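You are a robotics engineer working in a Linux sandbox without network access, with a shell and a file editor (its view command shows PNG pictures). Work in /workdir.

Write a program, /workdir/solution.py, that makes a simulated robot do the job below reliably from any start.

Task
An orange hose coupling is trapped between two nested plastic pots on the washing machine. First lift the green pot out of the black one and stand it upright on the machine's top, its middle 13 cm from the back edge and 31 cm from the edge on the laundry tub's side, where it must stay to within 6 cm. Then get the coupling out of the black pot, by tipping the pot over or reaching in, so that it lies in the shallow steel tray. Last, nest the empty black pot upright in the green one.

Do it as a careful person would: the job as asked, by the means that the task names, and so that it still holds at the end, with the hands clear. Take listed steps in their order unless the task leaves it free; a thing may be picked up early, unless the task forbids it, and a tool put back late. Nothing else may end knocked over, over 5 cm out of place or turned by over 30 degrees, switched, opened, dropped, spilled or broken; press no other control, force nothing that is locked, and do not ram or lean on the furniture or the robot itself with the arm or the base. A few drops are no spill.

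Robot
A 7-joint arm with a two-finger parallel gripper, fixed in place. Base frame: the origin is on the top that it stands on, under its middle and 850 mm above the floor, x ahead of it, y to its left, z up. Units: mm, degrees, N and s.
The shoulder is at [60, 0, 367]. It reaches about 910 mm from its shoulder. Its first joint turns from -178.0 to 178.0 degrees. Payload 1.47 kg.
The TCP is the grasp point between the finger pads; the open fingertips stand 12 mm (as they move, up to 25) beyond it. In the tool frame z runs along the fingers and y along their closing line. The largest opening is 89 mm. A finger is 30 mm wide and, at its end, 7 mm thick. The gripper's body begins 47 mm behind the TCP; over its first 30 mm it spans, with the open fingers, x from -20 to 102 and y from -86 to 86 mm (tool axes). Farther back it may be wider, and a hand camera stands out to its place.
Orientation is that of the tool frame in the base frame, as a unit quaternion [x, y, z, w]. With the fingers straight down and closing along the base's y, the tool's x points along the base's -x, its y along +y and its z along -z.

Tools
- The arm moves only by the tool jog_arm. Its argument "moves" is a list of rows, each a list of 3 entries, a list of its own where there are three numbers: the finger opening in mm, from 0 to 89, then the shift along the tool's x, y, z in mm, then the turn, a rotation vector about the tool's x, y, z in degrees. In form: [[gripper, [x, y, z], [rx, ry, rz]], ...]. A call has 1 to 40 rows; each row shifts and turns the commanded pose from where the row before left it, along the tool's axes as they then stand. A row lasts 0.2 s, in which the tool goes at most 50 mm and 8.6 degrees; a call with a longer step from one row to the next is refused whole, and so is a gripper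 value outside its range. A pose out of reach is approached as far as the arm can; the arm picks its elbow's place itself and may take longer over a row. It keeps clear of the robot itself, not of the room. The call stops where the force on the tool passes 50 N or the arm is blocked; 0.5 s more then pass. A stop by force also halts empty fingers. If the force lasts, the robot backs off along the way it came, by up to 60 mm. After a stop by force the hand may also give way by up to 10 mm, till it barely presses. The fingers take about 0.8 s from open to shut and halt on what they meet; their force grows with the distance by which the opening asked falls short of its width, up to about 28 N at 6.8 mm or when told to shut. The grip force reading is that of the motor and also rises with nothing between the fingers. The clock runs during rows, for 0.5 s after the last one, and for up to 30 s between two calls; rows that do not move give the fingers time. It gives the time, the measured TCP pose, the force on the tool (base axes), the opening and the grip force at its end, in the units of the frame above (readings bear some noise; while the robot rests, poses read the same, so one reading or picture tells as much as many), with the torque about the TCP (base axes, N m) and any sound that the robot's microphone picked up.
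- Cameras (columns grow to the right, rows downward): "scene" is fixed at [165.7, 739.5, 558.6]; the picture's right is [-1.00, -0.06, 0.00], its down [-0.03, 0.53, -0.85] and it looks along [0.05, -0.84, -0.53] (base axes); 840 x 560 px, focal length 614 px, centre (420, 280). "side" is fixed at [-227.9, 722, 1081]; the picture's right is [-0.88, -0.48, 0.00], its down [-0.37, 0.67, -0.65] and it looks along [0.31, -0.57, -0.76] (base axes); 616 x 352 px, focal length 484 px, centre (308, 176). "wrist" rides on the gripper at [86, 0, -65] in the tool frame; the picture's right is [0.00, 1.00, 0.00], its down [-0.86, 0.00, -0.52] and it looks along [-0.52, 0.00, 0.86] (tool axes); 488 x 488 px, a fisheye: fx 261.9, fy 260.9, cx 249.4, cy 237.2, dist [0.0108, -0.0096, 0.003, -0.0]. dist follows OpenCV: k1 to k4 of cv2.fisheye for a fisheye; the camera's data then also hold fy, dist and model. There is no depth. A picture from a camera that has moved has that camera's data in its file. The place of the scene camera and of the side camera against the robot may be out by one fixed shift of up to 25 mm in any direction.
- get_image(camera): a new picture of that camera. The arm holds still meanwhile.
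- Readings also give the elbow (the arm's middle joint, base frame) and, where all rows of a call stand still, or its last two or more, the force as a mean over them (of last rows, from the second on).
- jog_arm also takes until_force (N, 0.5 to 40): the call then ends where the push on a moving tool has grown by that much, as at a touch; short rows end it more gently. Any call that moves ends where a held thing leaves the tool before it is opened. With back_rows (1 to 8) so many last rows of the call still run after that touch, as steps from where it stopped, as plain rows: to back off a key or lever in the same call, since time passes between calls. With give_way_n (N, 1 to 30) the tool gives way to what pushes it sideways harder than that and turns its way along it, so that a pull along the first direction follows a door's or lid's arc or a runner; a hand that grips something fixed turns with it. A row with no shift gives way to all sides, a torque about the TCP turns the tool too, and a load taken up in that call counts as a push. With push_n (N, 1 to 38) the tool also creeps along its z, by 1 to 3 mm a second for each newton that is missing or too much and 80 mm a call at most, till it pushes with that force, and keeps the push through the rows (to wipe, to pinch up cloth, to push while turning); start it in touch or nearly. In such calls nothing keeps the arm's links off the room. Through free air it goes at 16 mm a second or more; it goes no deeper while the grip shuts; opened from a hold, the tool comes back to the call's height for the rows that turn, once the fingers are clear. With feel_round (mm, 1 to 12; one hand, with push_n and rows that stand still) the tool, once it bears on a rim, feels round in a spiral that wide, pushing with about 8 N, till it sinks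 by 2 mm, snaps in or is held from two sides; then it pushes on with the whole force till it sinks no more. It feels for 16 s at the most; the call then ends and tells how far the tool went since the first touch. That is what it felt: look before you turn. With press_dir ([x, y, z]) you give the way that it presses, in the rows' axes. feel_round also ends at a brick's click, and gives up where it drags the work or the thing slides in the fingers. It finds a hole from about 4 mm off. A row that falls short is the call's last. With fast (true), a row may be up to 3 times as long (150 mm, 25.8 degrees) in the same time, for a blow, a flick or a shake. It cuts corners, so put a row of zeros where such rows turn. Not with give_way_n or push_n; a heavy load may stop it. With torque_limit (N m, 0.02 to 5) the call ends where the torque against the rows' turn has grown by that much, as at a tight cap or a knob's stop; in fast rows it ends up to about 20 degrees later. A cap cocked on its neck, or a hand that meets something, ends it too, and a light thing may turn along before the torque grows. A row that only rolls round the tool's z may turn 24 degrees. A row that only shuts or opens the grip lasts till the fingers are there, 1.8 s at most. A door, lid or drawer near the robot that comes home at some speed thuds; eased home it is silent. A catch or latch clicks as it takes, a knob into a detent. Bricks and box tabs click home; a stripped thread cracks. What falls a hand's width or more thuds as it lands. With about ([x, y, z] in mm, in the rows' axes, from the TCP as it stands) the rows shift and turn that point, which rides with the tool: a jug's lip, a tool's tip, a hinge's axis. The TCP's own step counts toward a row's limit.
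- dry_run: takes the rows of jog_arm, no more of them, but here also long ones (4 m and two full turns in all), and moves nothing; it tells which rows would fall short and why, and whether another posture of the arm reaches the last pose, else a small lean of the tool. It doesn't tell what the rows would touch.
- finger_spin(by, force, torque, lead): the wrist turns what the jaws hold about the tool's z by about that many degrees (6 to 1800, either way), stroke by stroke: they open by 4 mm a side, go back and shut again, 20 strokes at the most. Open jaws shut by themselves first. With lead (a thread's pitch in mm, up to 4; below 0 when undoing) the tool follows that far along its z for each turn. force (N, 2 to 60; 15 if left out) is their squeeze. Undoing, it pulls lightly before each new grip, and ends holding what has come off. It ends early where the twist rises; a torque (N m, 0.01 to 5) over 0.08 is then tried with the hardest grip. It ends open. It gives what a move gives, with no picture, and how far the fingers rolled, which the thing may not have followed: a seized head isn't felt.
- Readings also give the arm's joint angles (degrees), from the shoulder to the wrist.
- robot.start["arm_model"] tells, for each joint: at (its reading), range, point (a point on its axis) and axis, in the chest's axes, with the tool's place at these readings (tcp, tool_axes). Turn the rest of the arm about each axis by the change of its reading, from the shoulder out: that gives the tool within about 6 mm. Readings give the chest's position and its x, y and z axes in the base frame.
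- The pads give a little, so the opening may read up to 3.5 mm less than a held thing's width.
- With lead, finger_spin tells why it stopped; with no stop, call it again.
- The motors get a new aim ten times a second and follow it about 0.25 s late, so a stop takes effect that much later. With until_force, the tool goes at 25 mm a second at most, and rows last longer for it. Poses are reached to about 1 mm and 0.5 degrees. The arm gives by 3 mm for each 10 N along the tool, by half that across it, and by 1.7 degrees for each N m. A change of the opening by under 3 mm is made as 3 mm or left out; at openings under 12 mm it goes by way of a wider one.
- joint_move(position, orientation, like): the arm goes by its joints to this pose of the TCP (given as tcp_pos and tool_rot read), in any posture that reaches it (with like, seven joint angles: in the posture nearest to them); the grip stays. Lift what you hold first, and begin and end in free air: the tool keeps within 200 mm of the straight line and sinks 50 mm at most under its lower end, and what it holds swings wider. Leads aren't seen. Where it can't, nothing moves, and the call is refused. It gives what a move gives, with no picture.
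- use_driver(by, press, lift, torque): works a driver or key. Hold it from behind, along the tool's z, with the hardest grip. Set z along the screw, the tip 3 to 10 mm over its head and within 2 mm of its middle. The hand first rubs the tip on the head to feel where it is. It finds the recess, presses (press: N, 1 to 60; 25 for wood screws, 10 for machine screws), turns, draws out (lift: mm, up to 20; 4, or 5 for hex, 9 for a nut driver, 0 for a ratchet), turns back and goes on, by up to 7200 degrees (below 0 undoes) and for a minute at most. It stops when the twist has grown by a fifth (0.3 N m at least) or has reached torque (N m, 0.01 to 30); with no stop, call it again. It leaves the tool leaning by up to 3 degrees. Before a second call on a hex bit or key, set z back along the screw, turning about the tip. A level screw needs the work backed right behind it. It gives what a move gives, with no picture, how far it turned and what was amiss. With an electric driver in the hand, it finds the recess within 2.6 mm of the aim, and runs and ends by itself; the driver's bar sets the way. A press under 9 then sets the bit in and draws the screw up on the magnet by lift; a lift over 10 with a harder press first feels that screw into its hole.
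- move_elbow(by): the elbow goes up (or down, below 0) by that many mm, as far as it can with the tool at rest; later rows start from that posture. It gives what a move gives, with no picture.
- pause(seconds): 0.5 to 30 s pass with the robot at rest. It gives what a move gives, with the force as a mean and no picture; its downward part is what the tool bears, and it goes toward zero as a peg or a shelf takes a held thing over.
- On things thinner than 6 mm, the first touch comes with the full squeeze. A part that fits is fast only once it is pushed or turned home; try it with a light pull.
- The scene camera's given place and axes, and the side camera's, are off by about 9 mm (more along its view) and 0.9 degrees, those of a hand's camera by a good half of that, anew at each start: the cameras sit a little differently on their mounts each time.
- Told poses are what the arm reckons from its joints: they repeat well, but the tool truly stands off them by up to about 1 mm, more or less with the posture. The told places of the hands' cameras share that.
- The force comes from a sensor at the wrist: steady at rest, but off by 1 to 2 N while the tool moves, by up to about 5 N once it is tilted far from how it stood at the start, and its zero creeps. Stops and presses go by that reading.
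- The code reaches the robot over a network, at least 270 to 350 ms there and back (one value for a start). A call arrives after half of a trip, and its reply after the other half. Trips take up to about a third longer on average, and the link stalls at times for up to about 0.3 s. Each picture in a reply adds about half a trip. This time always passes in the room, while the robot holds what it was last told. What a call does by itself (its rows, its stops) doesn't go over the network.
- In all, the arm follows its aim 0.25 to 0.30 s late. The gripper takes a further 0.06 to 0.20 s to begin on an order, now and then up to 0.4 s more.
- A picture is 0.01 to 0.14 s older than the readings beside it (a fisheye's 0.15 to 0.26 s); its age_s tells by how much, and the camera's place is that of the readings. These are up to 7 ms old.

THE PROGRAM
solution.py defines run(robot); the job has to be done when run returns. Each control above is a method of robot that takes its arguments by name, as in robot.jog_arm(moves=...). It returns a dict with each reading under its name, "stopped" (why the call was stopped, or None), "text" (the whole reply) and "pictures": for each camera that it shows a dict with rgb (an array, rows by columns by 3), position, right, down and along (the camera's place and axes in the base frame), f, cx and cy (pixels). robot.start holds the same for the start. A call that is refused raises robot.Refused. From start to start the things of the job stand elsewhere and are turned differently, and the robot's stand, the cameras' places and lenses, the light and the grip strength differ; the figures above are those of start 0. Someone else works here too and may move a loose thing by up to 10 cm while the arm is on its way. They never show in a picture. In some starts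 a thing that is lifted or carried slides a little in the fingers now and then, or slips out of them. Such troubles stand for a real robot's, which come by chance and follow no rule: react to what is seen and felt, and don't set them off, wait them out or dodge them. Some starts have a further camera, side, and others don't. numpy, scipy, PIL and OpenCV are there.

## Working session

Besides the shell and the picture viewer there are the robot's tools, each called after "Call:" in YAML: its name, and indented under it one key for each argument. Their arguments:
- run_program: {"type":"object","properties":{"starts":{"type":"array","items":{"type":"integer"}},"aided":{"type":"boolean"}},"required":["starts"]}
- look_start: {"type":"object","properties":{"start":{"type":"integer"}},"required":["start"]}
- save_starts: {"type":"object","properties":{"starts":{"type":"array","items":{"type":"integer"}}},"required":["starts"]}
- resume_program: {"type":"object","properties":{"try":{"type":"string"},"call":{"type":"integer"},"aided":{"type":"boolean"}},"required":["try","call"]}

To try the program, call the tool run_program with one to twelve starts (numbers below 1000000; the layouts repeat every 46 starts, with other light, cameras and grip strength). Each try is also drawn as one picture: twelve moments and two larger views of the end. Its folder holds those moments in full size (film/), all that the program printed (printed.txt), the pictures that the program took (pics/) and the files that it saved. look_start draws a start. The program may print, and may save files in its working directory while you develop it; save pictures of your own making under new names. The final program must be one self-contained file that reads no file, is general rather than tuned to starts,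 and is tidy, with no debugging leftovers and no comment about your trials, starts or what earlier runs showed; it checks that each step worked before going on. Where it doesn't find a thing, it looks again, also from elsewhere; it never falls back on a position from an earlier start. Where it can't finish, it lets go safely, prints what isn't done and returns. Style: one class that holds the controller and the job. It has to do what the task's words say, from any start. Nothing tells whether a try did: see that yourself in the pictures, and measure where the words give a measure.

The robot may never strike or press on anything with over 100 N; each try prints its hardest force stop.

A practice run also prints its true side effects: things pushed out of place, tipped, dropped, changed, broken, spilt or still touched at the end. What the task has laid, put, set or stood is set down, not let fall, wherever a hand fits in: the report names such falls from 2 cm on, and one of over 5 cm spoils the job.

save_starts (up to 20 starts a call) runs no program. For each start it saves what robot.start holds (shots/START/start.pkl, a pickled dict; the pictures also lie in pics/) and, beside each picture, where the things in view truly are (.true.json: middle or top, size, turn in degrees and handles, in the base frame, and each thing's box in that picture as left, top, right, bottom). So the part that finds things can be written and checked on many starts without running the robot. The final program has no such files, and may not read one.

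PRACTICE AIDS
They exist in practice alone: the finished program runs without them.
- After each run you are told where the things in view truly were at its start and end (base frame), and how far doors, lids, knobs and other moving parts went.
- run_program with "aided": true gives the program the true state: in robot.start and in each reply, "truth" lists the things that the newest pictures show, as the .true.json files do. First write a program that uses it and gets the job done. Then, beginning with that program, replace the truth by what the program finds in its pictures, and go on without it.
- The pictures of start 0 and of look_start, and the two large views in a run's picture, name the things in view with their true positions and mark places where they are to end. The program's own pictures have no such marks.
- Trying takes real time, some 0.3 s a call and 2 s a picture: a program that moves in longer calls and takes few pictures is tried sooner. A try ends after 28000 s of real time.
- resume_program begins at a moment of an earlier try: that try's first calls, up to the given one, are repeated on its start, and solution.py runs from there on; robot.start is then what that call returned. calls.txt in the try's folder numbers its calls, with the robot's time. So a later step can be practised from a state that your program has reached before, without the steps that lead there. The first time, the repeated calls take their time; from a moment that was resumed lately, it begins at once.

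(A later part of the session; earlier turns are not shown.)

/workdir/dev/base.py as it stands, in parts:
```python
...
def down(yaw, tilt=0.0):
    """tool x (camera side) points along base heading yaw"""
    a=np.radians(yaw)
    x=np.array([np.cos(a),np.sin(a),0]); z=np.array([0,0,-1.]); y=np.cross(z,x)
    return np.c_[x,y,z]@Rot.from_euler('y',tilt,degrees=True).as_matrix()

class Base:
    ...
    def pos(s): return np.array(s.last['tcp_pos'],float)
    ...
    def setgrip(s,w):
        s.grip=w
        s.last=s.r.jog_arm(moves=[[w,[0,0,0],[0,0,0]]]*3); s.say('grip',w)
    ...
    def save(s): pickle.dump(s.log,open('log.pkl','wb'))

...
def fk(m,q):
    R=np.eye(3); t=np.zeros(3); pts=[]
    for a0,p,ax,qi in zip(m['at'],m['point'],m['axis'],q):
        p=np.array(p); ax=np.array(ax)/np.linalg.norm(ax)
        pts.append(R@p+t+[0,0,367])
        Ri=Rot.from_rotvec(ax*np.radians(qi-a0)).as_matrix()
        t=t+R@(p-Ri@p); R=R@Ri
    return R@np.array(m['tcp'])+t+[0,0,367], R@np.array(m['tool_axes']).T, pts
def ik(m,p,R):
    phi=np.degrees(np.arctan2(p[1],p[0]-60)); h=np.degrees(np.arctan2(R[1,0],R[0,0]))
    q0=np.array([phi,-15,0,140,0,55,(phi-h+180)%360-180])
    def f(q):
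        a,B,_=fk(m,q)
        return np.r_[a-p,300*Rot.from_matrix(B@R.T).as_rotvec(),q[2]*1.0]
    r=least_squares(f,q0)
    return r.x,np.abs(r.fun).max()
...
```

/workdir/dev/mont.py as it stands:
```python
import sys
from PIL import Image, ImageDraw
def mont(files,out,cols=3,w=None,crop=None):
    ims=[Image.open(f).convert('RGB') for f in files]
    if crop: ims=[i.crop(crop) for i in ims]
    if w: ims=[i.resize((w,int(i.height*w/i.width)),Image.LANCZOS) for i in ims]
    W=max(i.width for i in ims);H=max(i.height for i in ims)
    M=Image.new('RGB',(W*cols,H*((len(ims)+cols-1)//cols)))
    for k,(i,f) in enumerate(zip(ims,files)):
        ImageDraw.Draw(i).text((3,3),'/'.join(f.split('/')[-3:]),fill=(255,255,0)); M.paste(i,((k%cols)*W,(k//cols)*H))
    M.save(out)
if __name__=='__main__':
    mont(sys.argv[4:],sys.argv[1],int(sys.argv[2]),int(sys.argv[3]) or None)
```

```bash
cd /workdir/runs/005_start4; cut -c1-200 printed.txt | sed 's/ T \[[^]]*\]//' | head -75; ls pics | grep png | tr '\n' ' '
```

```text
jm [350  50 400] [ 10. -37.  -0. 137.  -0.  79.  -0.] | 4.1 [349.6, 50.2, 400.1] F [0.1, 0.0, 0.1] w 88.8 0.0 j [10.1, -36.5, -0.2, 137.1, -0.1, 79.6, -0.1] el [-70.1, -23.1, 634
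go [325.3 163.3 189. ] | 6.5 [325.7, 162.9, 188.4] F [0.1, 0.1, 0.1] w 35.6 0.2 j [26.8, -14.3, -0.7, 157.3, 16.1, 40.4, -26.2] el [41.1, -10.0, 664.0] None []
go [318.  172.  130.1] | 8.1 [319.5, 172.2, 130.1] F [0.1, 0.2, 0.1] w 35.6 0.1 j [29.8, -2.6, 0.3, 158.7, 23.6, 27.9, -31.4] el [94.2, 20.2, 661.9] None []
grip 0 | 10.0 [319.3, 172.1, 130.2] F [-0.1, 0.1, 0.0] w 5.6 26.8 j [29.8, -2.7, 0.3, 158.8, 23.6, 27.9, -31.4] el [94.2, 20.2, 661.9] None []
      plastic pot [292.0, 203.0, 93.0] -136.0 0 [52.0, 133.0]
      plastic pot [292.0, 203.0, 41.0] -135.0 0 [0.0, 81.0]
go [318.  172.  150.1] | 12.1 [317.3, 171.9, 150.3] F [0.3, 0.0, -0.1] w 5.6 27.0 j [29.1, -7.3, 0.4, 159.0, 20.6, 32.1, -28.6] el [72.9, 6.9, 663.9] None []
      plastic pot [291.0, 203.0, 113.0] -136.0 0 [72.0, 153.0]
      hose coupling [292.0, 203.0, 29.0] -90.0 0 [6.0, 52.0]
      plastic pot [292.0, 203.0, 41.0] -135.0 0 [0.0, 81.0]
go [318.  172.  190.1] | 14.1 [318.0, 171.6, 189.8] F [0.2, 0.2, -0.2] w 5.6 27.0 j [27.6, -15.1, 0.4, 157.8, 17.4, 40.7, -25.3] el [36.9, -10.8, 664.0] None []
      plastic pot [292.0, 204.0, 152.0] -136.0 0 [111.0, 193.0]
      hose coupling [292.0, 203.0, 29.0] -90.0 0 [6.0, 52.0]
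      plastic pot [292.0, 203.0, 41.0] -135.0 0 [0.0, 81.0]
go [ 291.3 -173.2  190.1] | 17.9 [292.1, -173.4, 189.6] F [0.0, 0.0, -0.1] w 5.6 26.9 j [-16.7, -20.2, -27.7, 160.3, 1.3, 41.9, -23.7] el [-1.9, -7.0, 658.0] None []
      plastic pot [306.0, -134.0, 152.0] 164.0 0 [111.0, 192.0]
      hose coupling [292.0, 203.0, 29.0] -90.0 0 [6.0, 52.0]
      plastic pot [292.0, 203.0, 41.0] -135.0 0 [0.0, 81.0]
go [ 291.3 -173.2   88.1] | 19.8 [291.8, -173.1, 88.5] F [0.1, -0.2, -0.1] w 5.6 27.0 j [-5.5, 6.2, -31.2, 159.9, 38.8, 22.4, -53.8] el [132.9, -34.1, 653.1] None []
go [ 291.3 -173.2   68.1] | 22.2 [292.1, -173.3, 78.0] F [0.1, 0.0, 0.0] w 5.6 27.1 j [-6.7, 9.5, -28.7, 158.8, 45.2, 21.7, -58.8] el [150.1, -36.1, 648.2] stopped in row 8: the for
      plastic pot [306.0, -134.0, 41.0] 164.0 0 [0.0, 81.0]
      hose coupling [292.0, 203.0, 29.0] -90.0 0 [6.0, 52.0]
      plastic pot [292.0, 203.0, 41.0] -135.0 0 [0.0, 81.0]
grip 30 | 24.6 [290.7, -173.4, 78.0] F [0.1, -0.2, 0.1] w 30.0 0.0 j [-6.8, 9.5, -28.8, 158.9, 45.2, 21.6, -59.0] el [150.1, -36.1, 648.2] None []
go [ 286.8 -184.2  136.9] | 25.9 [287.5, -183.7, 137.4] F [0.4, 0.2, 0.3] w 30.0 0.0 j [-8.2, -8.0, -36.9, 161.0, 10.2, 30.6, -33.6] el [56.1, -30.9, 662.9] None []
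go [ 287.5 -183.7  177.4] | 27.0 [286.9, -184.6, 177.1] F [-0.1, -0.1, -0.2] w 30.0 0.1 j [-13.1, -17.5, -33.8, 160.0, 0.4, 39.4, -25.4] el [8.1, -18.1, 660.0] None []
go [292. 203. 150.] | 30.6 [291.8, 202.6, 151.8] F [0.2, -0.2, 0.2] w 32.8 0.0 j [31.5, -9.8, 10.4, 161.7, 4.1, 27.8, -2.1] el [56.0, 9.1, 664.8] None []
      plastic pot [305.0, -134.0, 41.0] 164.0 0 [0.0, 81.0]
      hose coupling [292.0, 203.0, 29.0] -90.0 0 [6.0, 52.0]
      plastic pot [292.0, 203.0, 41.0] -135.0 0 [0.0, 81.0]
go [292. 203. 110.] | 32.5 [291.8, 203.5, 110.3] F [0.2, -0.2, 0.1] w 32.8 0.1 j [30.3, 0.3, 10.9, 162.0, 0.3, 17.6, 0.8] el [100.9, 35.1, 659.9] None []
go [292. 203.  59.] | 36.8 [291.6, 204.2, 58.4] F [0.2, -0.3, 0.1] w 32.8 0.1 j [34.3, 14.2, 4.5, 160.2, -9.9, 5.6, 8.8] el [159.0, 73.0, 637.9] None []
      plastic pot [305.0, -134.0, 41.0] 164.0 0 [0.0, 81.0]
      hose coupling [292.0, 203.0, 29.0] -90.0 0 [6.0, 52.0]
      plastic pot [292.0, 203.0, 41.0] -135.0 0 [0.0, 81.0]
grip 0 | 39.7 [291.6, 204.2, 58.3] F [0.3, -0.3, 0.2] w 26.4 28.3 j [34.3, 14.2, 4.5, 160.2, -9.9, 5.6, 8.8] el [159.0, 73.0, 637.9] None []
      plastic pot [305.0, -134.0, 41.0] 164.0 0 [0.0, 81.0]
      hose coupling [291.0, 204.0, 29.0] -90.0 0 [6.0, 52.0]
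      plastic pot [291.0, 204.0, 41.0] -135.0 0 [0.0, 81.0]
go [292. 203. 160.] | 42.5 [291.7, 203.0, 160.0] F [0.1, -0.3, -0.3] w 26.4 28.0 j [30.2, -11.6, 12.1, 161.3, 4.2, 30.2, -1.8] el [46.8, 5.3, 664.0] None []
      plastic pot [305.0, -134.0, 41.0] 164.0 0 [0.0, 81.0]
      hose coupling [292.0, 203.0, 131.0] -90.0 1 [108.0, 154.0]
      plastic pot [291.0, 204.0, 41.0] -135.0 0 [0.0, 81.0]
go [300.  30. 160.] | 45.5 [298.9, 29.1, 159.4] F [0.2, -0.1, -0.1] w 26.4 28.0 j [12.2, -26.8, -7.1, 173.8, -5.7, 33.4, -29.1] el [-22.0, -24.9, 651.9] None []
go [300.  30.  65.] | 47.0 [301.3, 30.8, 65.5] F [0.4, -0.3, 0.0] w 26.4 28.4 j [13.5, 6.0, -1.6, 172.7, 15.2, 1.0, -43.0] el [140.9, 18.0, 653.0] None []
go [300.  30.  45.] | 49.6 [300.4, 31.0, 52.5] F [0.4, -0.3, 0.3] w 26.4 28.1 j [7.0, 10.9, 5.1, 171.9, 16.2, -3.1, -44.4] el [165.2, 18.1, 645.1] stopped in row 9: the force on t
      plastic pot [305.0, -134.0, 41.0] 164.0 0 [0.0, 81.0]
      hose coupling [300.0, 31.0, 23.0] -90.0 0 [0.0, 46.0]
      plastic pot [291.0, 204.0, 41.0] -135.0 0 [0.0, 81.0]
grip 60 | 52.3 [300.4, 30.9, 52.2] F [0.1, -0.3, 0.1] w 60.4 0.1 j [7.0, 11.0, 5.1, 171.9, 16.2, -3.1, -44.4] el [166.0, 18.1, 645.1] None []
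go [300.  30. 120.] | 53.6 [299.9, 29.8, 119.8] F [0.3, -0.3, 0.0] w 60.4 0.1 j [17.3, -14.6, -13.6, 174.7, -10.0, 19.7, -26.1] el [40.0, -18.8, 663.1] None []
      plastic pot [305.0, -134.0, 41.0] 164.0 0 [0.0, 81.0]
      hose coupling [300.0, 31.0, 23.0] -90.0 0 [0.0, 46.0]
      plastic pot [291.0, 204.0, 41.0] -135.0 0 [0.0, 81.0]
go [277.   10.7 100. ] | 55.9 [277.3, 11.2, 99.9] F [0.2, 0.0, 0.2] w 60.4 0.0 j [19.5, 9.7, -4.3, 152.4, -17.2, 51.7, -10.1] el [156.8, 29.9, 647.0] None []
      plastic pot [305.0, -134.0, 41.0] 164.0 0 [0.0, 81.0]
      hose coupling [300.0, 31.0, 23.0] -90.0 0 [0.0, 46.0]
      plastic pot [291.0, 204.0, 41.0] -135.0 0 [0.0, 81.0]
go [307.7  36.4  80. ] | 57.6 [307.6, 36.3, 79.9] F [0.2, -0.1, 0.0] w 60.4 0.1 j [20.6, 18.3, -2.7, 144.5, -15.2, 51.3, -9.0] el [193.1, 48.0, 629.2] None []
      plastic pot [305.0, -134.0, 41.0] 164.0 0 [0.0, 81.0]
      hose coupling [300.0, 31.0, 23.0] -90.0 0 [0.0, 46.0]
      plastic pot [291.0, 204.0, 41.0] -135.0 0 [0.0, 81.0]
go [307.7  36.4 160. ] | 60.0 [307.5, 36.2, 159.9] F [0.2, -0.2, 0.3] w 60.4 0.0 j [17.6, -24.9, -12.0, 172.3, -9.2, 32.4, -26.0] el [-10.0, -34.0, 654.0] None []
      plastic pot [305.0, -134.0, 41.0] 164.0 0 [0.0, 81.0]
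      hose coupling [300.0, 31.0, 23.0] -90.0 0 [0.0, 46.0]
      plastic pot [291.0, 204.0, 41.0] -135.0 0 [0.0, 81.0]
go [325.9 162.4 149.7] | 62.9 [326.8, 161.3, 150.5] F [0.2, -0.1, 0.1] w 36.4 0.0 j [37.3, -6.9, -11.0, 158.5, 18.3, 32.1, -29.3] el [78.9, 2.1, 664.2] None []
go [318.6 171.1  90.8] | 64.8 [318.3, 171.2, 90.7] F [0.3, -0.2, 0.2] w 36.4 0.1 j [40.3, 6.9, -7.7, 157.6, 34.8, 20.8, -40.5] el [131.1, 51.1, 652.2] None []
grip 0 | 66.6 [318.2, 171.1, 90.9] F [0.3, -0.1, 0.3] w 6.0 26.9 j [40.3, 6.8, -7.8, 157.6, 34.8, 20.8, -40.5] el [131.0, 50.0, 652.1] None []
      plastic pot [305.0, -134.0, 41.0] 164.0 0 [0.0, 81.0]
      hose coupling [300.0, 31.0, 23.0] -90.0 0 [0.0, 46.0]
      plastic pot [291.0, 205.0, 41.0] -135.0 0 [0.0, 81.0]
go [318.6 171.1 110.8] | 69.6 [319.1, 172.1, 110.3] F [0.2, -0.2, 0.0] w 6.0 26.8 j [40.2, 2.1, -9.0, 158.5, 29.3, 23.8, -36.1] el [112.9, 34.2, 657.9] None []
      plastic pot [305.0, -134.0, 41.0] 164.0 0 [0.0, 81.0]
      hose coupling [300.0, 31.0, 23.0] -90.0 0 [0.0, 46.0]
000_scene.png 000_side.png 000_wrist.png 006_wrist.png 009_wrist.png 011_wrist.png 012_scene.png 014_wrist.png 018_wrist.png 024_wrist.png 026_wrist.png 029_wrist.png 030_scene.png 032_wrist.png 034_wrist.png 036_scene.png 041_wrist.png 044_wrist.png 047_wrist.png 049_wrist.png 051_wrist.png 056_wrist.png 059_wrist.png 061_wrist.png 064_wrist.png 066_wrist.png 069_wrist.png 072_wrist.png 073_scene.png 
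```

View /workdir/runs/005_start4/film.png

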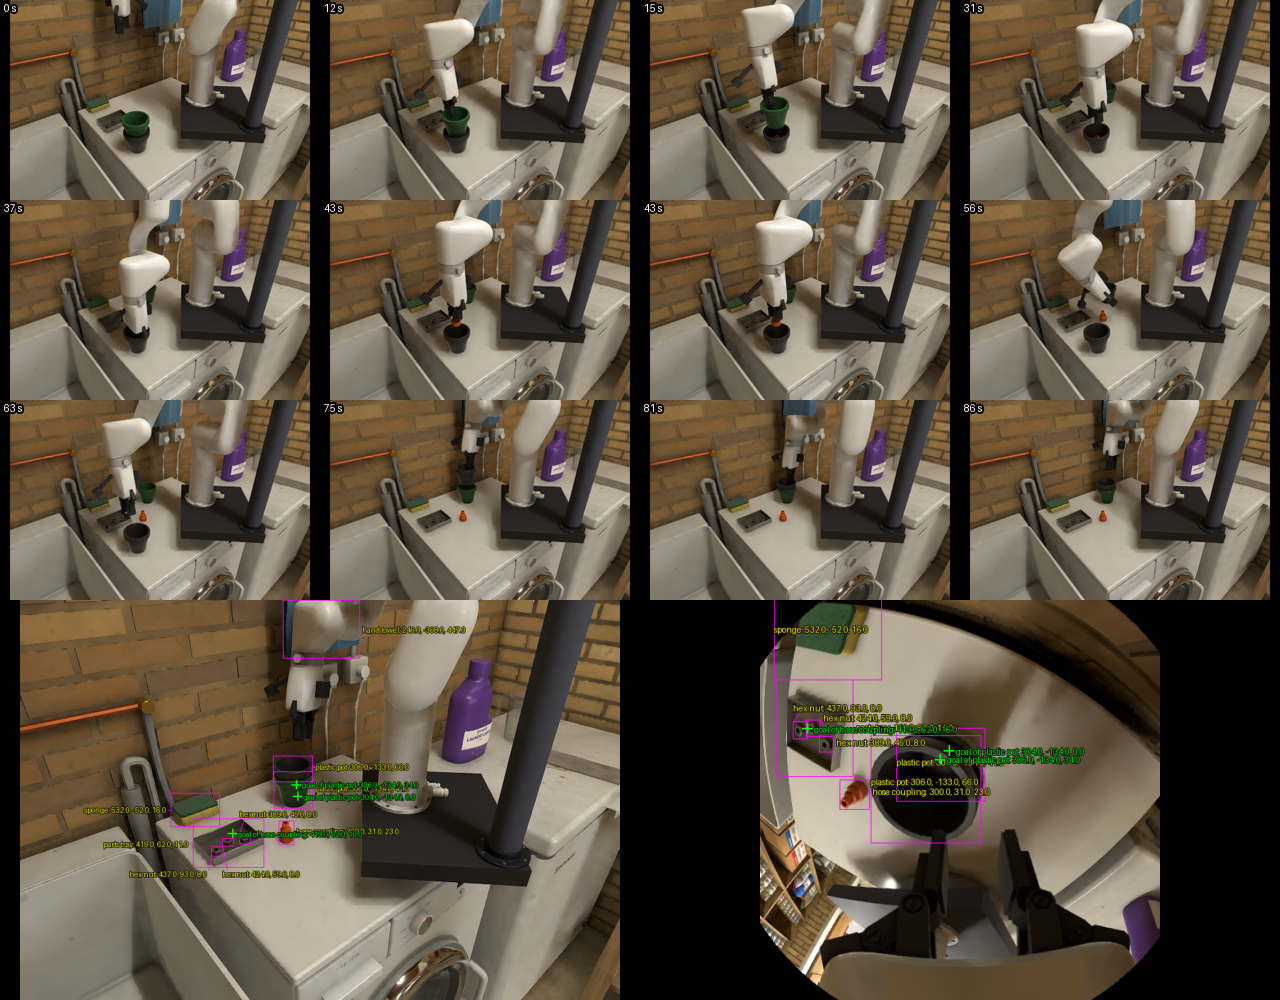

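```bash
cd /workdir/runs/005_start4; python3 ../../dev/mont.py /tmp/a.png 3 0 pics/026_wrist.png pics/029_wrist.png pics/034_wrist.png pics/044_wrist.png pics/047_wrist.png pics/049_wrist.png; python3 - <<'E'
from PIL import Image
M=Image.open('/tmp/a.png'); N=Image.new('RGB',(M.width,M.height+488)); N.paste(M,(0,0))
N.paste(Image.open('pics/030_scene.png').crop((290,280,450,440)).resize((488,488),Image.BICUBIC),(0,976))
N.paste(Image.open('pics/073_scene.png').crop((340,295,400,355)).resize((488,488),Image.BICUBIC),(488,976))
N.paste(Image.open('pics/072_wrist.png').crop((80,200,150,270)).resize((488,488),Image.BICUBIC),(976,976))
N.save('/tmp/a.png')
E
```

```text
(no output)
```

View /tmp/a.png

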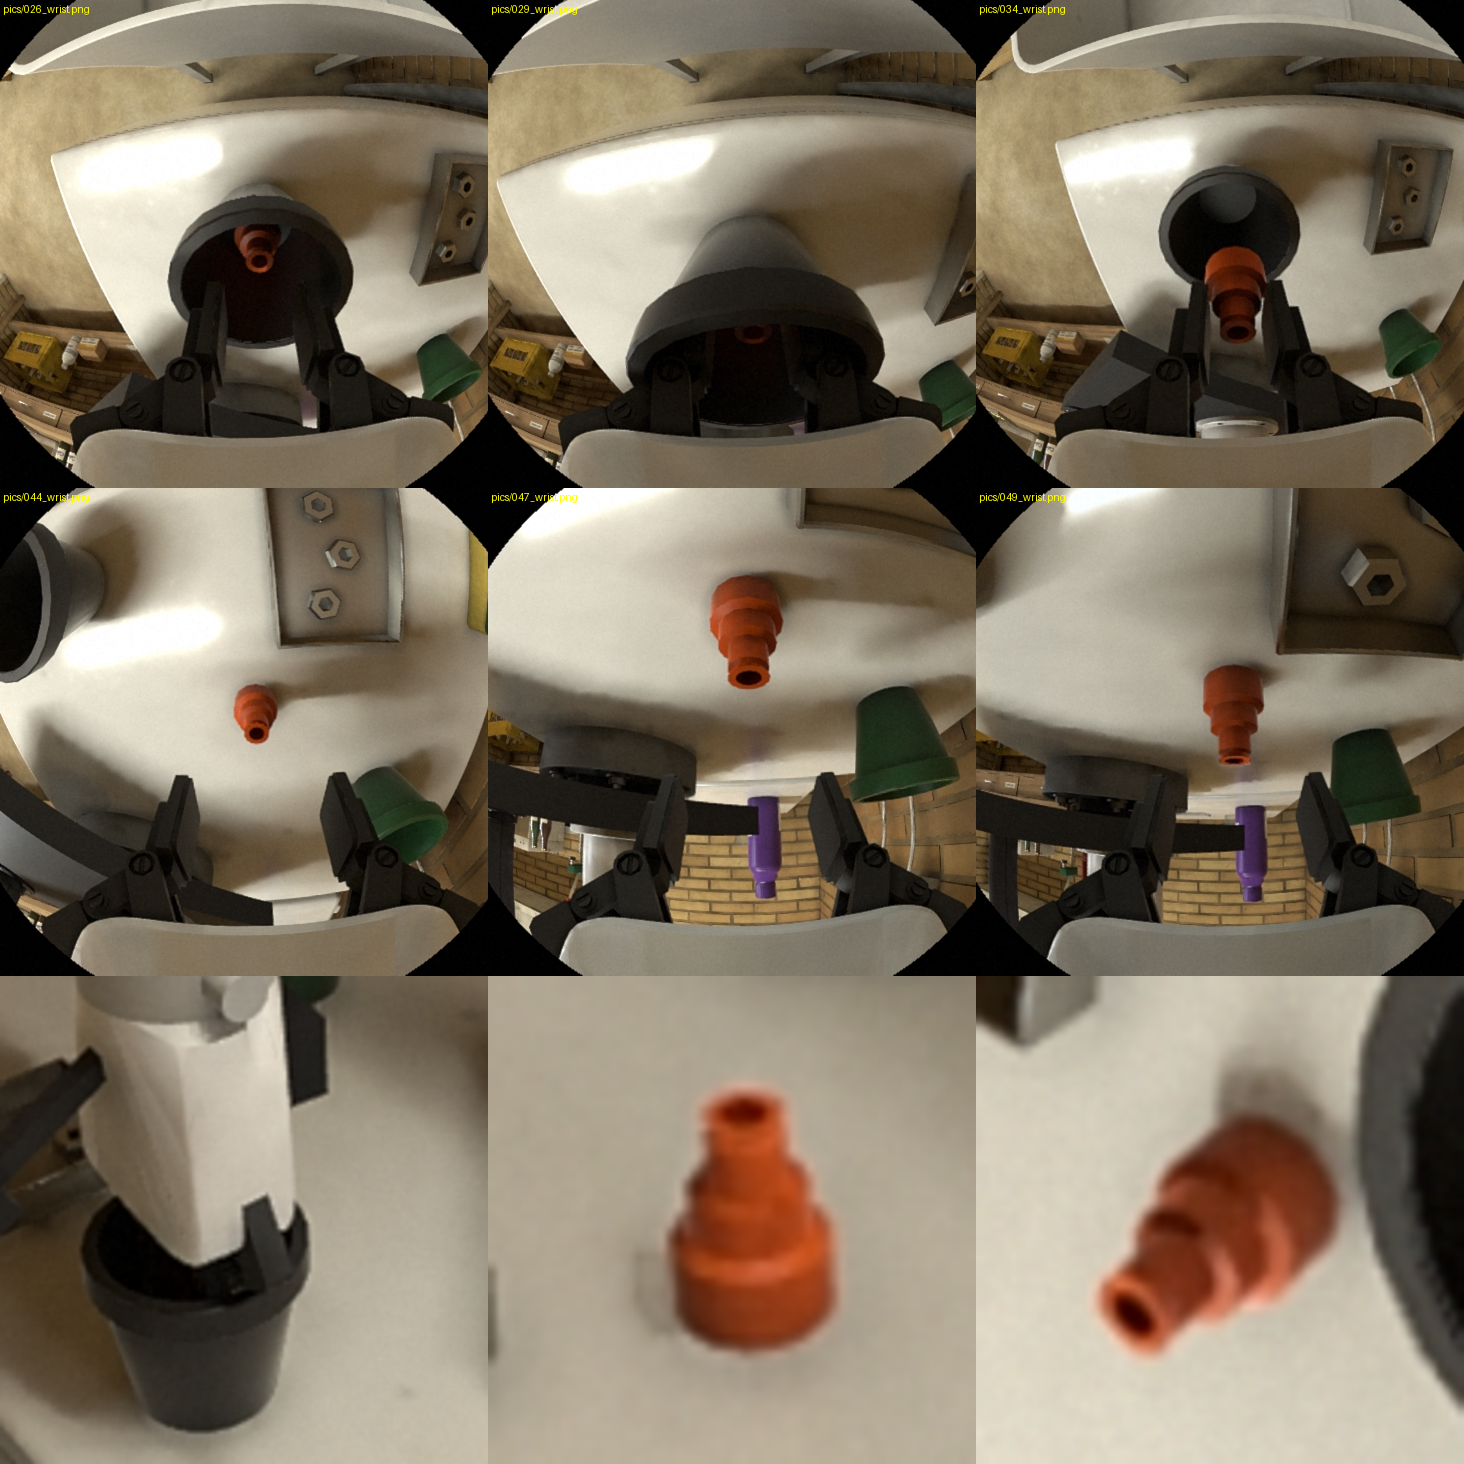

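```bash
cd /workdir; cat > dev/feas.py <<'E'
import sys; sys.path.insert(0,'dev')
from base import *
m=pickle.load(open('shots/4/start.pkl','rb'))['arm_model']
for s in (0,1,2,4,11,12,15,16,26,29,7):
    T=json.load(open(f'shots/{s}/pics/000_scene.true.json'))['things']
    tr=[t for t in T if t['name']=='parts tray'][0]
    a=np.radians(tr['yaw']); ex=np.array([np.cos(a),np.sin(a),0]); ey=np.array([-ex[1],ex[0],0])
    c=np.array([*tr['centre'][:2],0])
    for dd in (-20,0,20):
        R=down(tr['yaw']+dd,58)
        base=c+45*ex+22*ey+[0,0,17]
        p=base-R[:,2]*52
        q,e=ik(m,p,R); print(s,tr['centre'][:2],dd,q.round(0),round(e,1),fk(m,q)[2][4].round(0),R[:,2].round(2))
E
python3 dev/feas.py
```

```text
0 [300.0, 110.0] -20 [ 20.  46.  -0. 113.  -4.  79. 178.] 0.0 [476. 155. 240.] [-0.77 -0.36 -0.53]
0 [300.0, 110.0] 0 [ 31.  45.  -0. 116. -13.  77. 175.] 0.0 [430. 218. 240.] [-0.6  -0.6  -0.53]
0 [300.0, 110.0] 20 [ 40.  42.   0. 122. -22.  72. 173.] 0.0 [366. 260. 239.] [-0.36 -0.77 -0.53]
1 [313.0, 87.0] -20 [ 17.  47.   0. 111.  -7.  80. 177.] 0.0 [488. 133. 240.] [-0.77 -0.36 -0.53]
1 [313.0, 87.0] 0 [ 27.  45.   0. 116. -16.  76. 174.] 0.0 [442. 196. 239.] [-0.6  -0.6  -0.53]
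1 [313.0, 87.0] 20 [ 37.  42.  -0. 123. -25.  71. 173.] 0.0 [378. 237. 239.] [-0.36 -0.77 -0.53]
2 [362.0, 190.0] -20 [  26.   58.   -0.   88.    1.   92. -180.] 0.0 [539. 232. 240.] [-0.77 -0.36 -0.53]
2 [362.0, 190.0] 0 [ 35.  57.   0.  91.  -9.  90. 174.] 0.0 [491. 299. 239.] [-0.6  -0.6  -0.53]
2 [362.0, 190.0] 20 [ 43.  53.   0.  98. -18.  85. 170.] 0.0 [424. 342. 239.] [-0.36 -0.77 -0.53]
4 [419.0, 62.0] -20 [ 12.  60.  -0.  84. -11.  93. 172.] 0.0 [592. 114. 239.] [-0.77 -0.36 -0.53]
4 [419.0, 62.0] 0 [ 20.  55.  -0.  94. -21.  87. 167.] 0.0 [542. 178. 238.] [-0.6  -0.6  -0.53]
4 [419.0, 62.0] 20 [ 28.  49.   0. 106. -32.  78. 165.] 0.0 [476. 217. 238.] [-0.36 -0.77 -0.53]
11 [424.0, 57.0] -20 [ 12.  60.   0.  83. -11.  94. 172.] 0.0 [597. 110. 239.] [-0.77 -0.36 -0.53]
11 [424.0, 57.0] 0 [ 20.  56.  -0.  93. -21.  87. 167.] 0.0 [547. 173. 238.] [-0.6  -0.6  -0.53]
11 [424.0, 57.0] 20 [ 27.  50.   0. 106. -32.  78. 165.] 0.0 [480. 213. 238.] [-0.36 -0.77 -0.53]
12 [454.0, 157.0] -20 [ 20.  72.   0.  59.  -5. 107. 176.] 0.0 [629. 205. 240.] [-0.77 -0.36 -0.53]
12 [454.0, 157.0] 0 [ 28.  68.   0.  68. -15. 101. 168.] 0.0 [578. 272. 238.] [-0.6  -0.6  -0.53]
12 [454.0, 157.0] 20 [ 35.  60.  -0.  83. -25.  91. 163.] 0.0 [508. 314. 237.] [-0.36 -0.77 -0.53]
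15 [274.0, -160.0] -20 [-34.  47.   0. 112. -12.  79. 175.] 0.0 [ 432. -249.  240.] [-0.8   0.29 -0.53]
15 [274.0, -160.0] 0 [-24.  44.   0. 118. -21.  74. 173.] 0.0 [ 442. -172.  239.] [-0.85  0.   -0.53]
15 [274.0, -160.0] 20 [-15.  40.   0. 127. -32.  68. 172.] 0.0 [426. -99. 239.] [-0.8  -0.29 -0.53]
16 [415.0, 189.0] -20 [ 24.  66.   0.  71.  -1. 101. 179.] 0.0 [591. 233. 240.] [-0.77 -0.36 -0.53]
16 [415.0, 189.0] 0 [ 32.  64.   0.  76. -11.  98. 171.] 0.0 [542. 301. 239.] [-0.6  -0.6  -0.53]
16 [415.0, 189.0] 20 [ 40.  59.  -0.  86. -21.  90. 166.] 0.0 [473. 344. 238.] [-0.36 -0.77 -0.53]
26 [351.0, 54.0] -20 [ 13.  50.   0. 104. -11.  83. 175.] 0.0 [525. 103. 240.] [-0.77 -0.36 -0.53]
26 [351.0, 54.0] 0 [ 22.  47.  -0. 111. -20.  78. 171.] 0.0 [478. 166. 239.] [-0.6  -0.6  -0.53]
26 [351.0, 54.0] 20 [ 30.  43.   0. 121. -31.  72. 170.] 0.0 [413. 206. 239.] [-0.36 -0.77 -0.53]
29 [343.0, 46.0] -20 [ 12.  49.   0. 107. -11.  82. 175.] 0.0 [517.  95. 239.] [-0.77 -0.36 -0.53]
29 [343.0, 46.0] 0 [ 21.  46.   0. 114. -21.  77. 172.] 0.0 [470. 157. 239.] [-0.6  -0.6  -0.53]
29 [343.0, 46.0] 20 [ 30.  42.  -0. 123. -31.  71. 171.] 0.0 [406. 197. 239.] [-0.36 -0.77 -0.53]
7 [387.0, 90.0] -20 [ 15.  56.  -0.  92.  -8.  90. 175.] 0.0 [561. 139. 240.] [-0.77 -0.36 -0.53]
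7 [387.0, 90.0] 0 [ 24.  53.   0.  99. -18.  85. 170.] 0.0 [513. 203. 239.] [-0.6  -0.6  -0.53]
7 [387.0, 90.0] 20 [ 32.  48.  -0. 109. -28.  78. 168.] 0.0 [446. 244. 238.] [-0.36 -0.77 -0.53]
```

```bash
cd /workdir; cat > dev/base2.py <<'E'

def unit(h): return np.array([np.cos(np.radians(h)),np.sin(np.radians(h)),0])
def azim(p): return np.degrees(np.arctan2(p[1],p[0]-60))
class B2(Base):
    def __init__(s,r):
        super().__init__(r); s.ap=s.pos; s.aR=s.R; s.tag=''
    def go(s,p,R=None,step=40,turn=8,grip=None,**k):
        if grip is not None: s.grip=grip
        s.path([(np.array(p,float),s.aR if R is None else R)],step,turn,**k)
    def path(s,poses,step=40,turn=8,**k):
        rows=[];p0,R0=s.ap,s.aR
        for p,R in poses:
            rv=Rot.from_matrix(R0.T@R).as_rotvec()
            n=int(max(1,np.ceil(np.linalg.norm(p-p0)/step),np.ceil(np.degrees(np.linalg.norm(rv))/turn)))
            for i in range(n):
                Ri=R0@Rot.from_rotvec(rv*i/n).as_matrix()
                rows.append([float(s.grip),(Ri.T@(p-p0)/n).tolist(),np.degrees(rv/n).tolist()])
            p0,R0=p,R
        while rows:
            s.last=s.r.jog_arm(moves=rows[:40],**k); rows=rows[40:]
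            if s.last['stopped']: break
        e=s.pos-p0; er=np.degrees(Rot.from_matrix(s.R@R0.T).magnitude())
        if s.last['stopped'] or np.linalg.norm(e)>5: s.ap,s.aR=s.pos,s.R
        else: s.ap,s.aR=p0,R0
        s.say('go',p0.round(0),'e',e.round(1),round(er,1))
    def say(s,*a):
        l=s.last
        print(s.tag,*a,'|',l['time'],'F',l['ft_force'],'w',l['grip_width'],'j',np.round(l['joint angles']).astype(int).tolist(),(l['stopped'] or '')[:70])
    def jm(s,p,R):
        jm(s,p,R); s.ap,s.aR=np.array(p,float),R
    def pic(s,tag,cam='wrist'):
        r=s.r.get_image(camera=cam)
        s.log.append((tag,cam,r['pictures'][cam],{k:v for k,v in s.last.items() if k!='pictures'},r.get('truth')))
        print('   T',tag,[(t['name'][:4],t['centre'],t['tilt']) for t in r['truth'] if t['name'] in('plastic pot','hose coupling','parts tray')])
        return r['truth']
    def arc(s,p,R,**k):
        p=np.array(p,float);a0,a1=azim(s.ap),azim(p);r0=np.hypot(s.ap[0]-60,s.ap[1]);r1=np.hypot(p[0]-60,p[1])
        n=int(max(1,np.ceil(abs(a1-a0)/7))); rv=Rot.from_matrix(R@s.aR.T).as_rotvec(); P=[]
        for i in range(1,n+1):
            t=i/n;q=np.array([60,0,s.ap[2]+(p[2]-s.ap[2])*t])+unit(a0+(a1-a0)*t)*(r0+(r1-r0)*t)
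            P.append((q,Rot.from_rotvec(rv*t).as_matrix()@s.aR))
        s.path(P,**k)
def near(T,name,p):
    return min([t for t in T if t['name']==name],key=lambda t:np.linalg.norm(np.array(t['centre'])-p))
def pinch(c,top,h,depth):
    R0=down(h); y=R0[:,1]
    R=R0@Rot.from_euler('x',-11,degrees=True).as_matrix()
    rim=np.array([*c[:2],top])-y*41
    return rim-R[:,2]*(25-depth),R
Z=np.array([0,0,1.])
def run(robot):
    b=B2(robot)
    try: job(b,robot)
    finally: b.save()
def job(b,robot):
    T=robot.start['truth']
    c=np.array(max([t for t in T if t['name']=='plastic pot'],key=lambda t:t['centre'][2])['centre'])*[1,1,0]
    top=[t for t in T if t['name']=='washing machine top'][0]
    ex=unit(top['yaw']); ey=unit(top['yaw']+90); goal=np.array(top['top'])+10*ex+136*ey
    phi=azim(c); S=np.array([60,0,0.])
    if b.pos[2]<300: b.go(b.pos+unit(azim(b.pos))*90+Z*120)
    b.jm(S+unit(phi)*250+Z*420,down(phi)); b.pic('s1')
    f=azim(goal)+45
    b.arc(S+unit(f)*250+Z*400,down(f)); b.pic('s2')
    b.arc(c+Z*320,down(phi-65)); b.pic('c1')
    b.go(c+Z*300,down(phi+65)); b.pic('c2')
    b.go(c+Z*210,down(phi+65)); b.pic('c3')
    b.go(c+Z*220+unit(phi)*40,down(phi,-25)); b.pic('c4')
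    b.go(c+Z*210,down(phi-65)); T=b.pic('c5')
    b.grip=36
    for i in range(3):
        c=np.array(near(T,'plastic pot',c+Z*100)['centre'])*[1,1,0]; h=azim(c)-25
        p,R=pinch(c,133,h,28)
        b.go(p-R[:,2]*50,R); T=b.pic('pre_green')
        if np.linalg.norm(np.array(near(T,'plastic pot',c+Z*100)['centre'][:2])-c[:2])<3: break
    b.go(p,R,step=15)
    b.setgrip(0); b.pic('grip_green')
    b.go(p+Z*50,R,step=10); b.pic('lift_green')
    hg=top['yaw']+90+10
    p,R=pinch(goal,81,hg,28)
    b.arc(p+Z*102,R,step=25); b.pic('carry_green')
    b.go(p+Z*10,R); b.pic('low_green')
    b.go(p-Z*15,R,step=2,until_force=3); b.pic('down_green')
    b.setgrip(30)
    b.go(b.ap-R[:,2]*70,R); T=b.pic('rel_green')
    tray=near(T,'parts tray',c)
    b.arc(c+Z*160,down(azim(c)),); T=b.pic('over_black')
    b.grip=34
    for i in range(3):
        k=np.array(near(T,'hose coupling',c)['centre'])*[1,1,0]; h=azim(k)
        b.go(k+Z*120,down(h)); T=b.pic('pre_coup')
        if np.linalg.norm(np.array(near(T,'hose coupling',c)['centre'][:2])-k[:2])<3: break
    b.go(k+Z*61,step=10,until_force=6)
    b.setgrip(0); b.pic('grip_coup')
    b.go(k+Z*150,step=15); T=b.pic('lift_coup')
    tc=np.array(tray['centre'])*[1,1,0]
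    s=(k+tc)/2; s=S+unit(azim(s))*max(270,np.linalg.norm(s-S)); d=azim(s)+95
    b.go(s+Z*150,down(d)); b.pic('carry_coup')
    b.go(s+Z*64); b.go(s+Z*40,step=2,until_force=3); b.pic('down_coup')
    b.setgrip(46)
    R=down(d,45)
    tip=s+Z*10+R[:,0]*9
    p=tip-R[:,2]*24
    b.go(b.ap+Z*15); b.pic('open_coup')
    b.go(p+Z*15,R,step=10); b.pic('tilt_coup'); b.go(p,R,step=5,until_force=5); b.pic('tilt2_coup')
    b.setgrip(0); b.pic('regrip_coup'); b.pic('regrip_scene','scene')
    ax=R.T@Z; foot=R.T@(s-b.ap)
    b.go(p+Z*60,R,step=15)
    h=tray['yaw']+180
    R=down(h,-17)
    b.go(tc+Z*150,R); T=b.pic('tray1')
    tray=near(T,'parts tray',tc); tc=np.array(tray['centre'])*[1,1,0]; h=tray['yaw']+180; R=down(h,-17)
    a=R@ax; low=-(Z-a*a[2]); low/=np.linalg.norm(low)
    edge=tc+unit(tray['yaw'])*49+unit(tray['yaw']+90)*23+Z*3
    p=edge-low*16-R@foot
    b.go(p+Z*35,R); b.pic('tray2')
    b.go(p+Z*8,R);b.go(p-Z*8,R,step=2,until_force=2.5); b.pic('tray_down'); b.pic('tray_scene','scene')
    b.setgrip(39); b.pic('tray_open')
    b.go(b.ap+Z*50,step=15); b.pic('tray_rel')
    b.go(tc+Z*160,down(h)); T=b.pic('tray_done')
    print([t for t in T if t['name'] in('hex nut','hose coupling')])
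    b.grip=36
    for i in range(3):
        c=np.array(near(T,'plastic pot',c+Z*40)['centre'])*[1,1,0]; h=azim(c)-25
        p,R=pinch(c,81,h,21)
        b.go(p-R[:,2]*50,R); T=b.pic('pre_black')
        if np.linalg.norm(np.array(near(T,'plastic pot',c+Z*40)['centre'][:2])-c[:2])<3: break
    b.go(p,R,step=15)
    b.setgrip(0); b.pic('grip_black')
    b.go(p+Z*100,R,step=15); b.pic('lift_black')
    p,R=pinch(goal,81,hg,21)
    b.arc(p+Z*100,R,step=25); T=b.pic('carry_black')
    g=near(T,'plastic pot',goal+Z*40)['centre']; p,R=pinch(g,81,hg,21)
    b.go(p+Z*95,R); b.go(p+Z*40,R,step=10); b.pic('low_black')
    b.go(p+Z*10,R,step=2,until_force=3); b.pic('down_black')
    b.setgrip(30)
    b.go(b.ap-R[:,2]*70,R); b.pic('rel_black')
    b.go(goal+Z*200+unit(hg+90)*30,down(hg+20)); b.pic('end')
E
cat dev/base.py dev/base2.py > solution.py
```

```text
(no output)
```

Call:
run_program:
  starts: [1]
  aided: true

```text
start 1: the program ran to its end; ended at 122 s after 89 calls; force stops 0; side effects: none; picture: runs/006_start1/film.png
truly, at the start (base frame, mm): plastic pot middle [186.0, 228.0, 93.0], turned -135.0 degrees; washing machine top top [180.0, 4.0, 0.0], turned -135.0 degrees; parts tray middle [313.0, 87.0, 11.0], turned -135.0 degrees; plastic pot middle [186.0, 228.0, 41.0], turned -135.0 degrees; hex nut middle [283.0, 71.0, 8.0], turned -95.0 degrees; hex nut middle [317.0, 84.0, 8.0], turned -115.0 degrees; hex nut middle [331.0, 119.0, 8.0], turned -135.0 degrees; sponge middle [426.0, -26.0, 16.0]; washing machine program dial middle [-21.0, 212.0, -73.0], turned to 0.0 degrees (shut 0.0, open 315.0); washing machine soap drawer middle [172.0, 275.0, -80.0], slid to 0.0 (shut 0.0, open 200.0); hand towel middle [209.0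, -272.0, 447.0], its own corners [[287.0, -186.0, 334.0], [123.0, -336.0, 339.0], [137.0, -352.0, 332.0], [294.0, -200.0, 338.0]], 6% lying open
truly, at the end (base frame, mm): plastic pot middle [271.0, -100.0, 41.0], turned 154.0 degrees; washing machine top top [180.0, 4.0, 0.0], turned -135.0 degrees; hose coupling middle [317.0, 53.0, 17.0], turned -26.0 degrees; parts tray middle [314.0, 87.0, 11.0], turned -135.0 degrees; plastic pot middle [271.0, -101.0, 65.0], turned 154.0 degrees; sponge middle [426.0, -26.0, 16.0]; hex nut middle [284.0, 70.0, 8.0], turned -95.0 degrees; hex nut middle [319.0, 85.0, 8.0], turned -111.0 degrees; hex nut middle [331.0, 119.0, 8.0], turned -135.0 degrees; hand towel middle [209.0, -272.0, 447.0], its own corners [[287.0, -186.0, 334.0], [123.0, -336.0, 339.0], [137.0, -352.0, 332.0], [294.0, -200.0, 338.0]], 6% lying open
truly, parts that move: washing machine program dial turns from 0 (shut) to 315 (open) degrees: 0 at the start, 0 to 0 on the way, 0 at the end; washing machine soap drawer slides from 0 (shut) to 200 (open) mm: 0 at the start, 0 to 0 on the way, 0 at the end
3.0]}]
 go [156. 270. 134.] e [-0.   0.4  0.1] 0.2 | 97.0 F [0.4, -0.2, -0.1] w 35.6 j [29, -8, 48, 160, -4, 32, 44] 
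   T pre_black [('plas', [271.0, -100.0, 41.0], 0), ('hose', [317.0, 53.0, 17.0], 106), ('part', [314.0, 87.0, 11.0], 0), ('plas', [186.0, 229.0, 41.0], 0)]
 go [161. 263.  85.] e [ 0.9 -0.1  0.1] 0.2 | 99.0 F [-0.1, 0.0, 0.0] w 35.6 j [24, 9, 44, 159, -38, 25, 67] 
 grip 0 | 100.8 F [0.0, -0.3, -0.1] w 7.6 j [24, 9, 44, 159, -38, 25, 67] 
   T grip_black [('plas', [271.0, -100.0, 41.0], 0), ('hose', [317.0, 53.0, 17.0], 106), ('part', [314.0, 87.0, 11.0], 0), ('plas', [187.0, 228.0, 41.0], 0)]
 go [161. 263. 185.] e [ 0.2 -0.3  0.7] 0.2 | 103.4 F [-0.1, 0.2, -0.5] w 7.6 j [35, -23, 42, 160, 9, 45, 31] 
   T lift_black [('plas', [271.0, -100.0, 41.0], 0), ('hose', [317.0, 53.0, 17.0], 106), ('part', [314.0, 87.0, 11.0], 0), ('plas', [186.0, 228.0, 141.0], 0)]
 go [293. -65. 185.] e [-0.2 -0.6 -0.3] 0.2 | 109.9 F [-0.2, 0.2, -0.1] w 7.6 j [-16, -28, 8, 168, -8, 45, 33] 
   T carry_black [('plas', [271.0, -100.0, 41.0], 0), ('hose', [317.0, 53.0, 17.0], 106), ('part', [314.0, 87.0, 11.0], 0), ('plas', [268.0, -100.0, 141.0], 0)]
 go [295. -66. 180.] e [ 0.4 -0.3  0.1] 0.1 | 111.3 F [-0.2, -0.1, -0.5] w 7.6 j [-16, -27, 9, 168, -9, 43, 33] 
 go [295. -66. 125.] e [ 0.4 -0.4 -0.5] 0.2 | 113.3 F [0.2, -0.1, -0.2] w 7.6 j [-21, -12, 11, 170, -17, 28, 40] 
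   T low_black [('plas', [271.0, -100.0, 41.0], 0), ('hose', [317.0, 53.0, 17.0], 106), ('part', [314.0, 87.0, 11.0], 0), ('plas', [271.0, -101.0, 80.0], 0)]
 go [295. -66.  95.] e [ 0.8 -0.2 13.7] 0.1 | 116.4 F [0.1, 0.2, -0.3] w 7.6 j [-24, -7, 12, 170, -22, 24, 44] stopped in row 10: the force on the tool changed by as much as was ask
   T down_black [('plas', [271.0, -100.0, 41.0], 0), ('hose', [317.0, 53.0, 17.0], 106), ('part', [314.0, 87.0, 11.0], 0), ('plas', [271.0, -100.0, 65.0], 0)]
 grip 30 | 118.7 F [-0.1, 0.1, -0.2] w 29.5 j [-24, -7, 12, 170, -22, 24, 44] 
 go [303. -55. 177.] e [-0.6  0.2 -0.1] 0.1 | 119.9 F [0.1, 0.1, 0.0] w 29.5 j [-16, -25, 11, 167, -8, 42, 35] 
   T rel_black [('plas', [271.0, -100.0, 41.0], 0), ('hose', [317.0, 53.0, 17.0], 106), ('part', [314.0, 87.0, 11.0], 0), ('plas', [271.0, -101.0, 65.0], 0)]
 go [286. -75. 200.] e [-1.   0.1 -0.3] 0.3 | 121.7 F [0.0, 0.2, -0.3] w 29.5 j [-13, -38, -7, 172, -6, 46, 1] 
   T end [('plas', [271.0, -100.0, 41.0], 0), ('hose', [317.0, 53.0, 17.0], 106), ('part', [314.0, 87.0, 11.0], 0), ('plas', [271.0, -101.0, 65.0], 0)]
```

```bash
cd /workdir; cat > dev/show.py <<'E'
import sys,pickle,numpy as np
from PIL import Image, ImageDraw
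def show(run,tags,out='/tmp/a.png',cols=4,w=380):
    L=pickle.load(open(f'{run}/log.pkl','rb')); ims=[]
    for e in L:
        if e[0] in tags:
            im=Image.fromarray(e[2]['rgb'])
            if e[1]=='scene': im=im.crop((120,100,580,560))
            im=im.resize((w,w),Image.LANCZOS); ImageDraw.Draw(im).text((3,3),e[0],fill=(255,255,0)); ims.append(im)
    M=Image.new('RGB',(w*cols,w*((len(ims)+cols-1)//cols)))
    for k,i in enumerate(ims): M.paste(i,((k%cols)*w,(k//cols)*w))
    M.save(out)
if __name__=='__main__': show(sys.argv[1],sys.argv[2:])
E
python3 dev/show.py runs/006_start1 s1 s2 pre_green carry_green pre_coup tilt2_coup regrip_coup regrip_scene tray1 tray_down tray_scene tray_done pre_black carry_black down_black end; sed -n '30,72p' runs/006_start1/printed.txt | sed "s/\[('plas'.*('hose'/('hose'/; s/, ('part.*//" | cut -c1-150
```

```text
 go [302. -55. 147.] e [-0.7  0.1  0.4] 0.2 | 44.0 F [0.2, 0.2, -0.4] w 29.5 j [19, -19, -30, 168, -32, 39, 52] 
   T rel_green [('plas', [271.0, -100.0, 41.0], 0)
 go [186. 228. 160.] e [-1.  -0.4  1.4] 0.3 | 49.7 F [0.1, -0.2, -0.1] w 29.5 j [72, -23, -14, 170, -10, 32, 7] 
   T over_black ('hose', [186.0, 228.0, 29.0], 0)
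 go [186. 228. 120.] e [-0.6 -1.3  1.9] 0.1 | 51.6 F [0.1, -0.1, 0.2] w 33.7 j [73, -12, -15, 172, -9, 20, 6] 
   T pre_coup ('hose', [186.0, 228.0, 29.0], 0)
 go [186. 228.  61.] e [-1.  -0.1  1.5] 0.1 | 55.2 F [0.2, -0.1, 0.0] w 33.7 j [74, 9, -6, 169, 23, 2, -16] 
 grip 0 | 57.0 F [0.0, -0.3, -0.1] w 24.8 j [74, 9, -6, 169, 23, 2, -16] 
   T grip_coup ('hose', [186.0, 229.0, 29.0], 0)
 go [186. 228. 150.] e [-0.9 -1.1  1.4] 0.3 | 59.5 F [0.1, -0.1, -0.2] w 24.8 j [79, -21, -22, 171, -15, 30, 10] 
   T lift_coup ('hose', [185.0, 228.0, 118.0], 0)
 go [268. 173. 150.] e [-0.6 -0.3  0.6] 0.1 | 62.8 F [0.0, -0.3, -0.1] w 24.8 j [82, -24, -51, 167, -35, 33, -71] 
   T carry_coup ('hose', [267.0, 173.0, 117.0], 0)
 go [268. 173.  64.] e [-0.9  0.1  1. ] 0.3 | 65.3 F [0.3, -0.3, -0.2] w 24.8 j [80, 12, -27, 165, 48, 7, -130] 
 go [268. 173.  40.] e [-1.   0.  16.6] 0.1 | 67.4 F [-0.1, -0.5, 2.8] w 24.8 j [74, 14, -20, 163, 55, 6, -136] stopped in row 6: the force on the too
   T down_coup ('hose', [266.0, 173.0, 23.0], 0)
 grip 46 | 69.6 F [0.1, 0.1, 0.0] w 46.4 j [74, 14, -20, 163, 55, 6, -136] 
 go [267. 173.  72.] e [ 0.5  0.  -0.3] 0.0 | 70.6 F [0.4, -0.2, 0.1] w 46.4 j [84, 9, -33, 166, 40, 8, -124] 
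   T open_coup ('hose', [266.0, 173.0, 23.0], 0)
 go [275. 165.  48.] e [ 0.6 -0.1  0.7] 0.5 | 73.0 F [0.5, -0.3, 0.6] w 46.4 j [28, 28, -14, 144, 58, 55, -175] 
   T tilt_coup ('hose', [266.0, 173.0, 23.0], 0)
 go [275. 165.  33.] e [0.5 0.2 0.2] 0.4 | 74.9 F [0.3, 0.1, 0.7] w 46.4 j [20, 30, -6, 144, 57, 51, -175] 
   T tilt2_coup ('hose', [266.0, 173.0, 23.0], 0)
 grip 0 | 77.1 F [0.7, -0.3, 1.1] w 34.4 j [20, 31, -6, 144, 57, 51, -176] 
   T regrip_coup ('hose', [267.0, 174.0, 23.0], 0)
   T regrip_scene ('hose', [267.0, 174.0, 23.0], 0)
 go [275. 165.  93.] e [ 0.5 -0.4 -0.2] 0.2 | 79.5 F [0.5, -0.3, 0.2] w 34.4 j [21, 17, -8, 148, 50, 56, -166] 
 go [313.  87. 150.] e [ 1.2 -0.7 -0.1] 0.2 | 83.1 F [0.1, 0.2, -0.2] w 34.4 j [18, -6, 6, 156, -8, 46, -16] 
   T tray1 ('hose', [312.0, 84.0, 134.0], 62)
 go [307.  48.  77.] e [ 0.5  0.1 -0.4] 0.4 | 85.0 F [-0.1, 0.1, -0.3] w 34.4 j [13, 8, 1, 160, -18, 29, -14] 
   T tray2 ('hose', [304.0, 45.0, 61.0], 62)
 go [307.  48.  50.] e [ 0.5  0.2 -0.2] 0.3 | 86.4 F [-0.7, 0.2, 0.8] w 34.4 j [14, 14, 0, 158, -22, 23, -10] 
 go [307.  48.  34.] e [ 0.5  0.2 15.8] 0.3 | 87.6 F [0.2, 0.2, 0.3] w 34.4 j [14, 14, 0, 158, -22, 23, -10] stopped in row 2: the force on the tool c
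   T tray_down ('hose', [305.0, 46.0, 34.0], 62)
   T tray_scene ('hose', [305.0, 46.0, 34.0], 62)
 grip 39 | 90.1 F [0.7, -0.1, 0.7] w 38.9 j [14, 14, 0, 158, -22, 23, -10] 
   T tray_open ('hose', [317.0, 53.0, 17.0], 106)
 go [307.  48. 100.] e [ 0.4  0.  -0.4] 0.2 | 92.1 F [0.3, 0.0, -0.4] w 38.3 j [13, 2, 2, 160, -15, 34, -16] 
   T tray_rel ('hose', [317.0, 53.0, 17.0], 106)
 go [313.  87. 160.] e [ 0.1 -0.2 -0.2] 0.3 | 94.1 F [0.1, -0.4, -0.4] w 38.3 j [18, -20, 2, 169, 1, 31, -27] 
   T tray_done ('hose', [317.0, 53.0, 17.0], 106)
[{'name': 'hose coupling', 'centre': [317.0, 53.0, 17.0], 'size': [32.0, 32.0, 46.0], 'yaw': -26.0, 'tilt': 106, 'foot_top_z': [-11.0, 45.0]}, {'name'
 go [156. 270. 134.] e [-0.   0.4  0.1] 0.2 | 97.0 F [0.4, -0.2, -0.1] w 35.6 j [29, -8, 48, 160, -4, 32, 44] 
```

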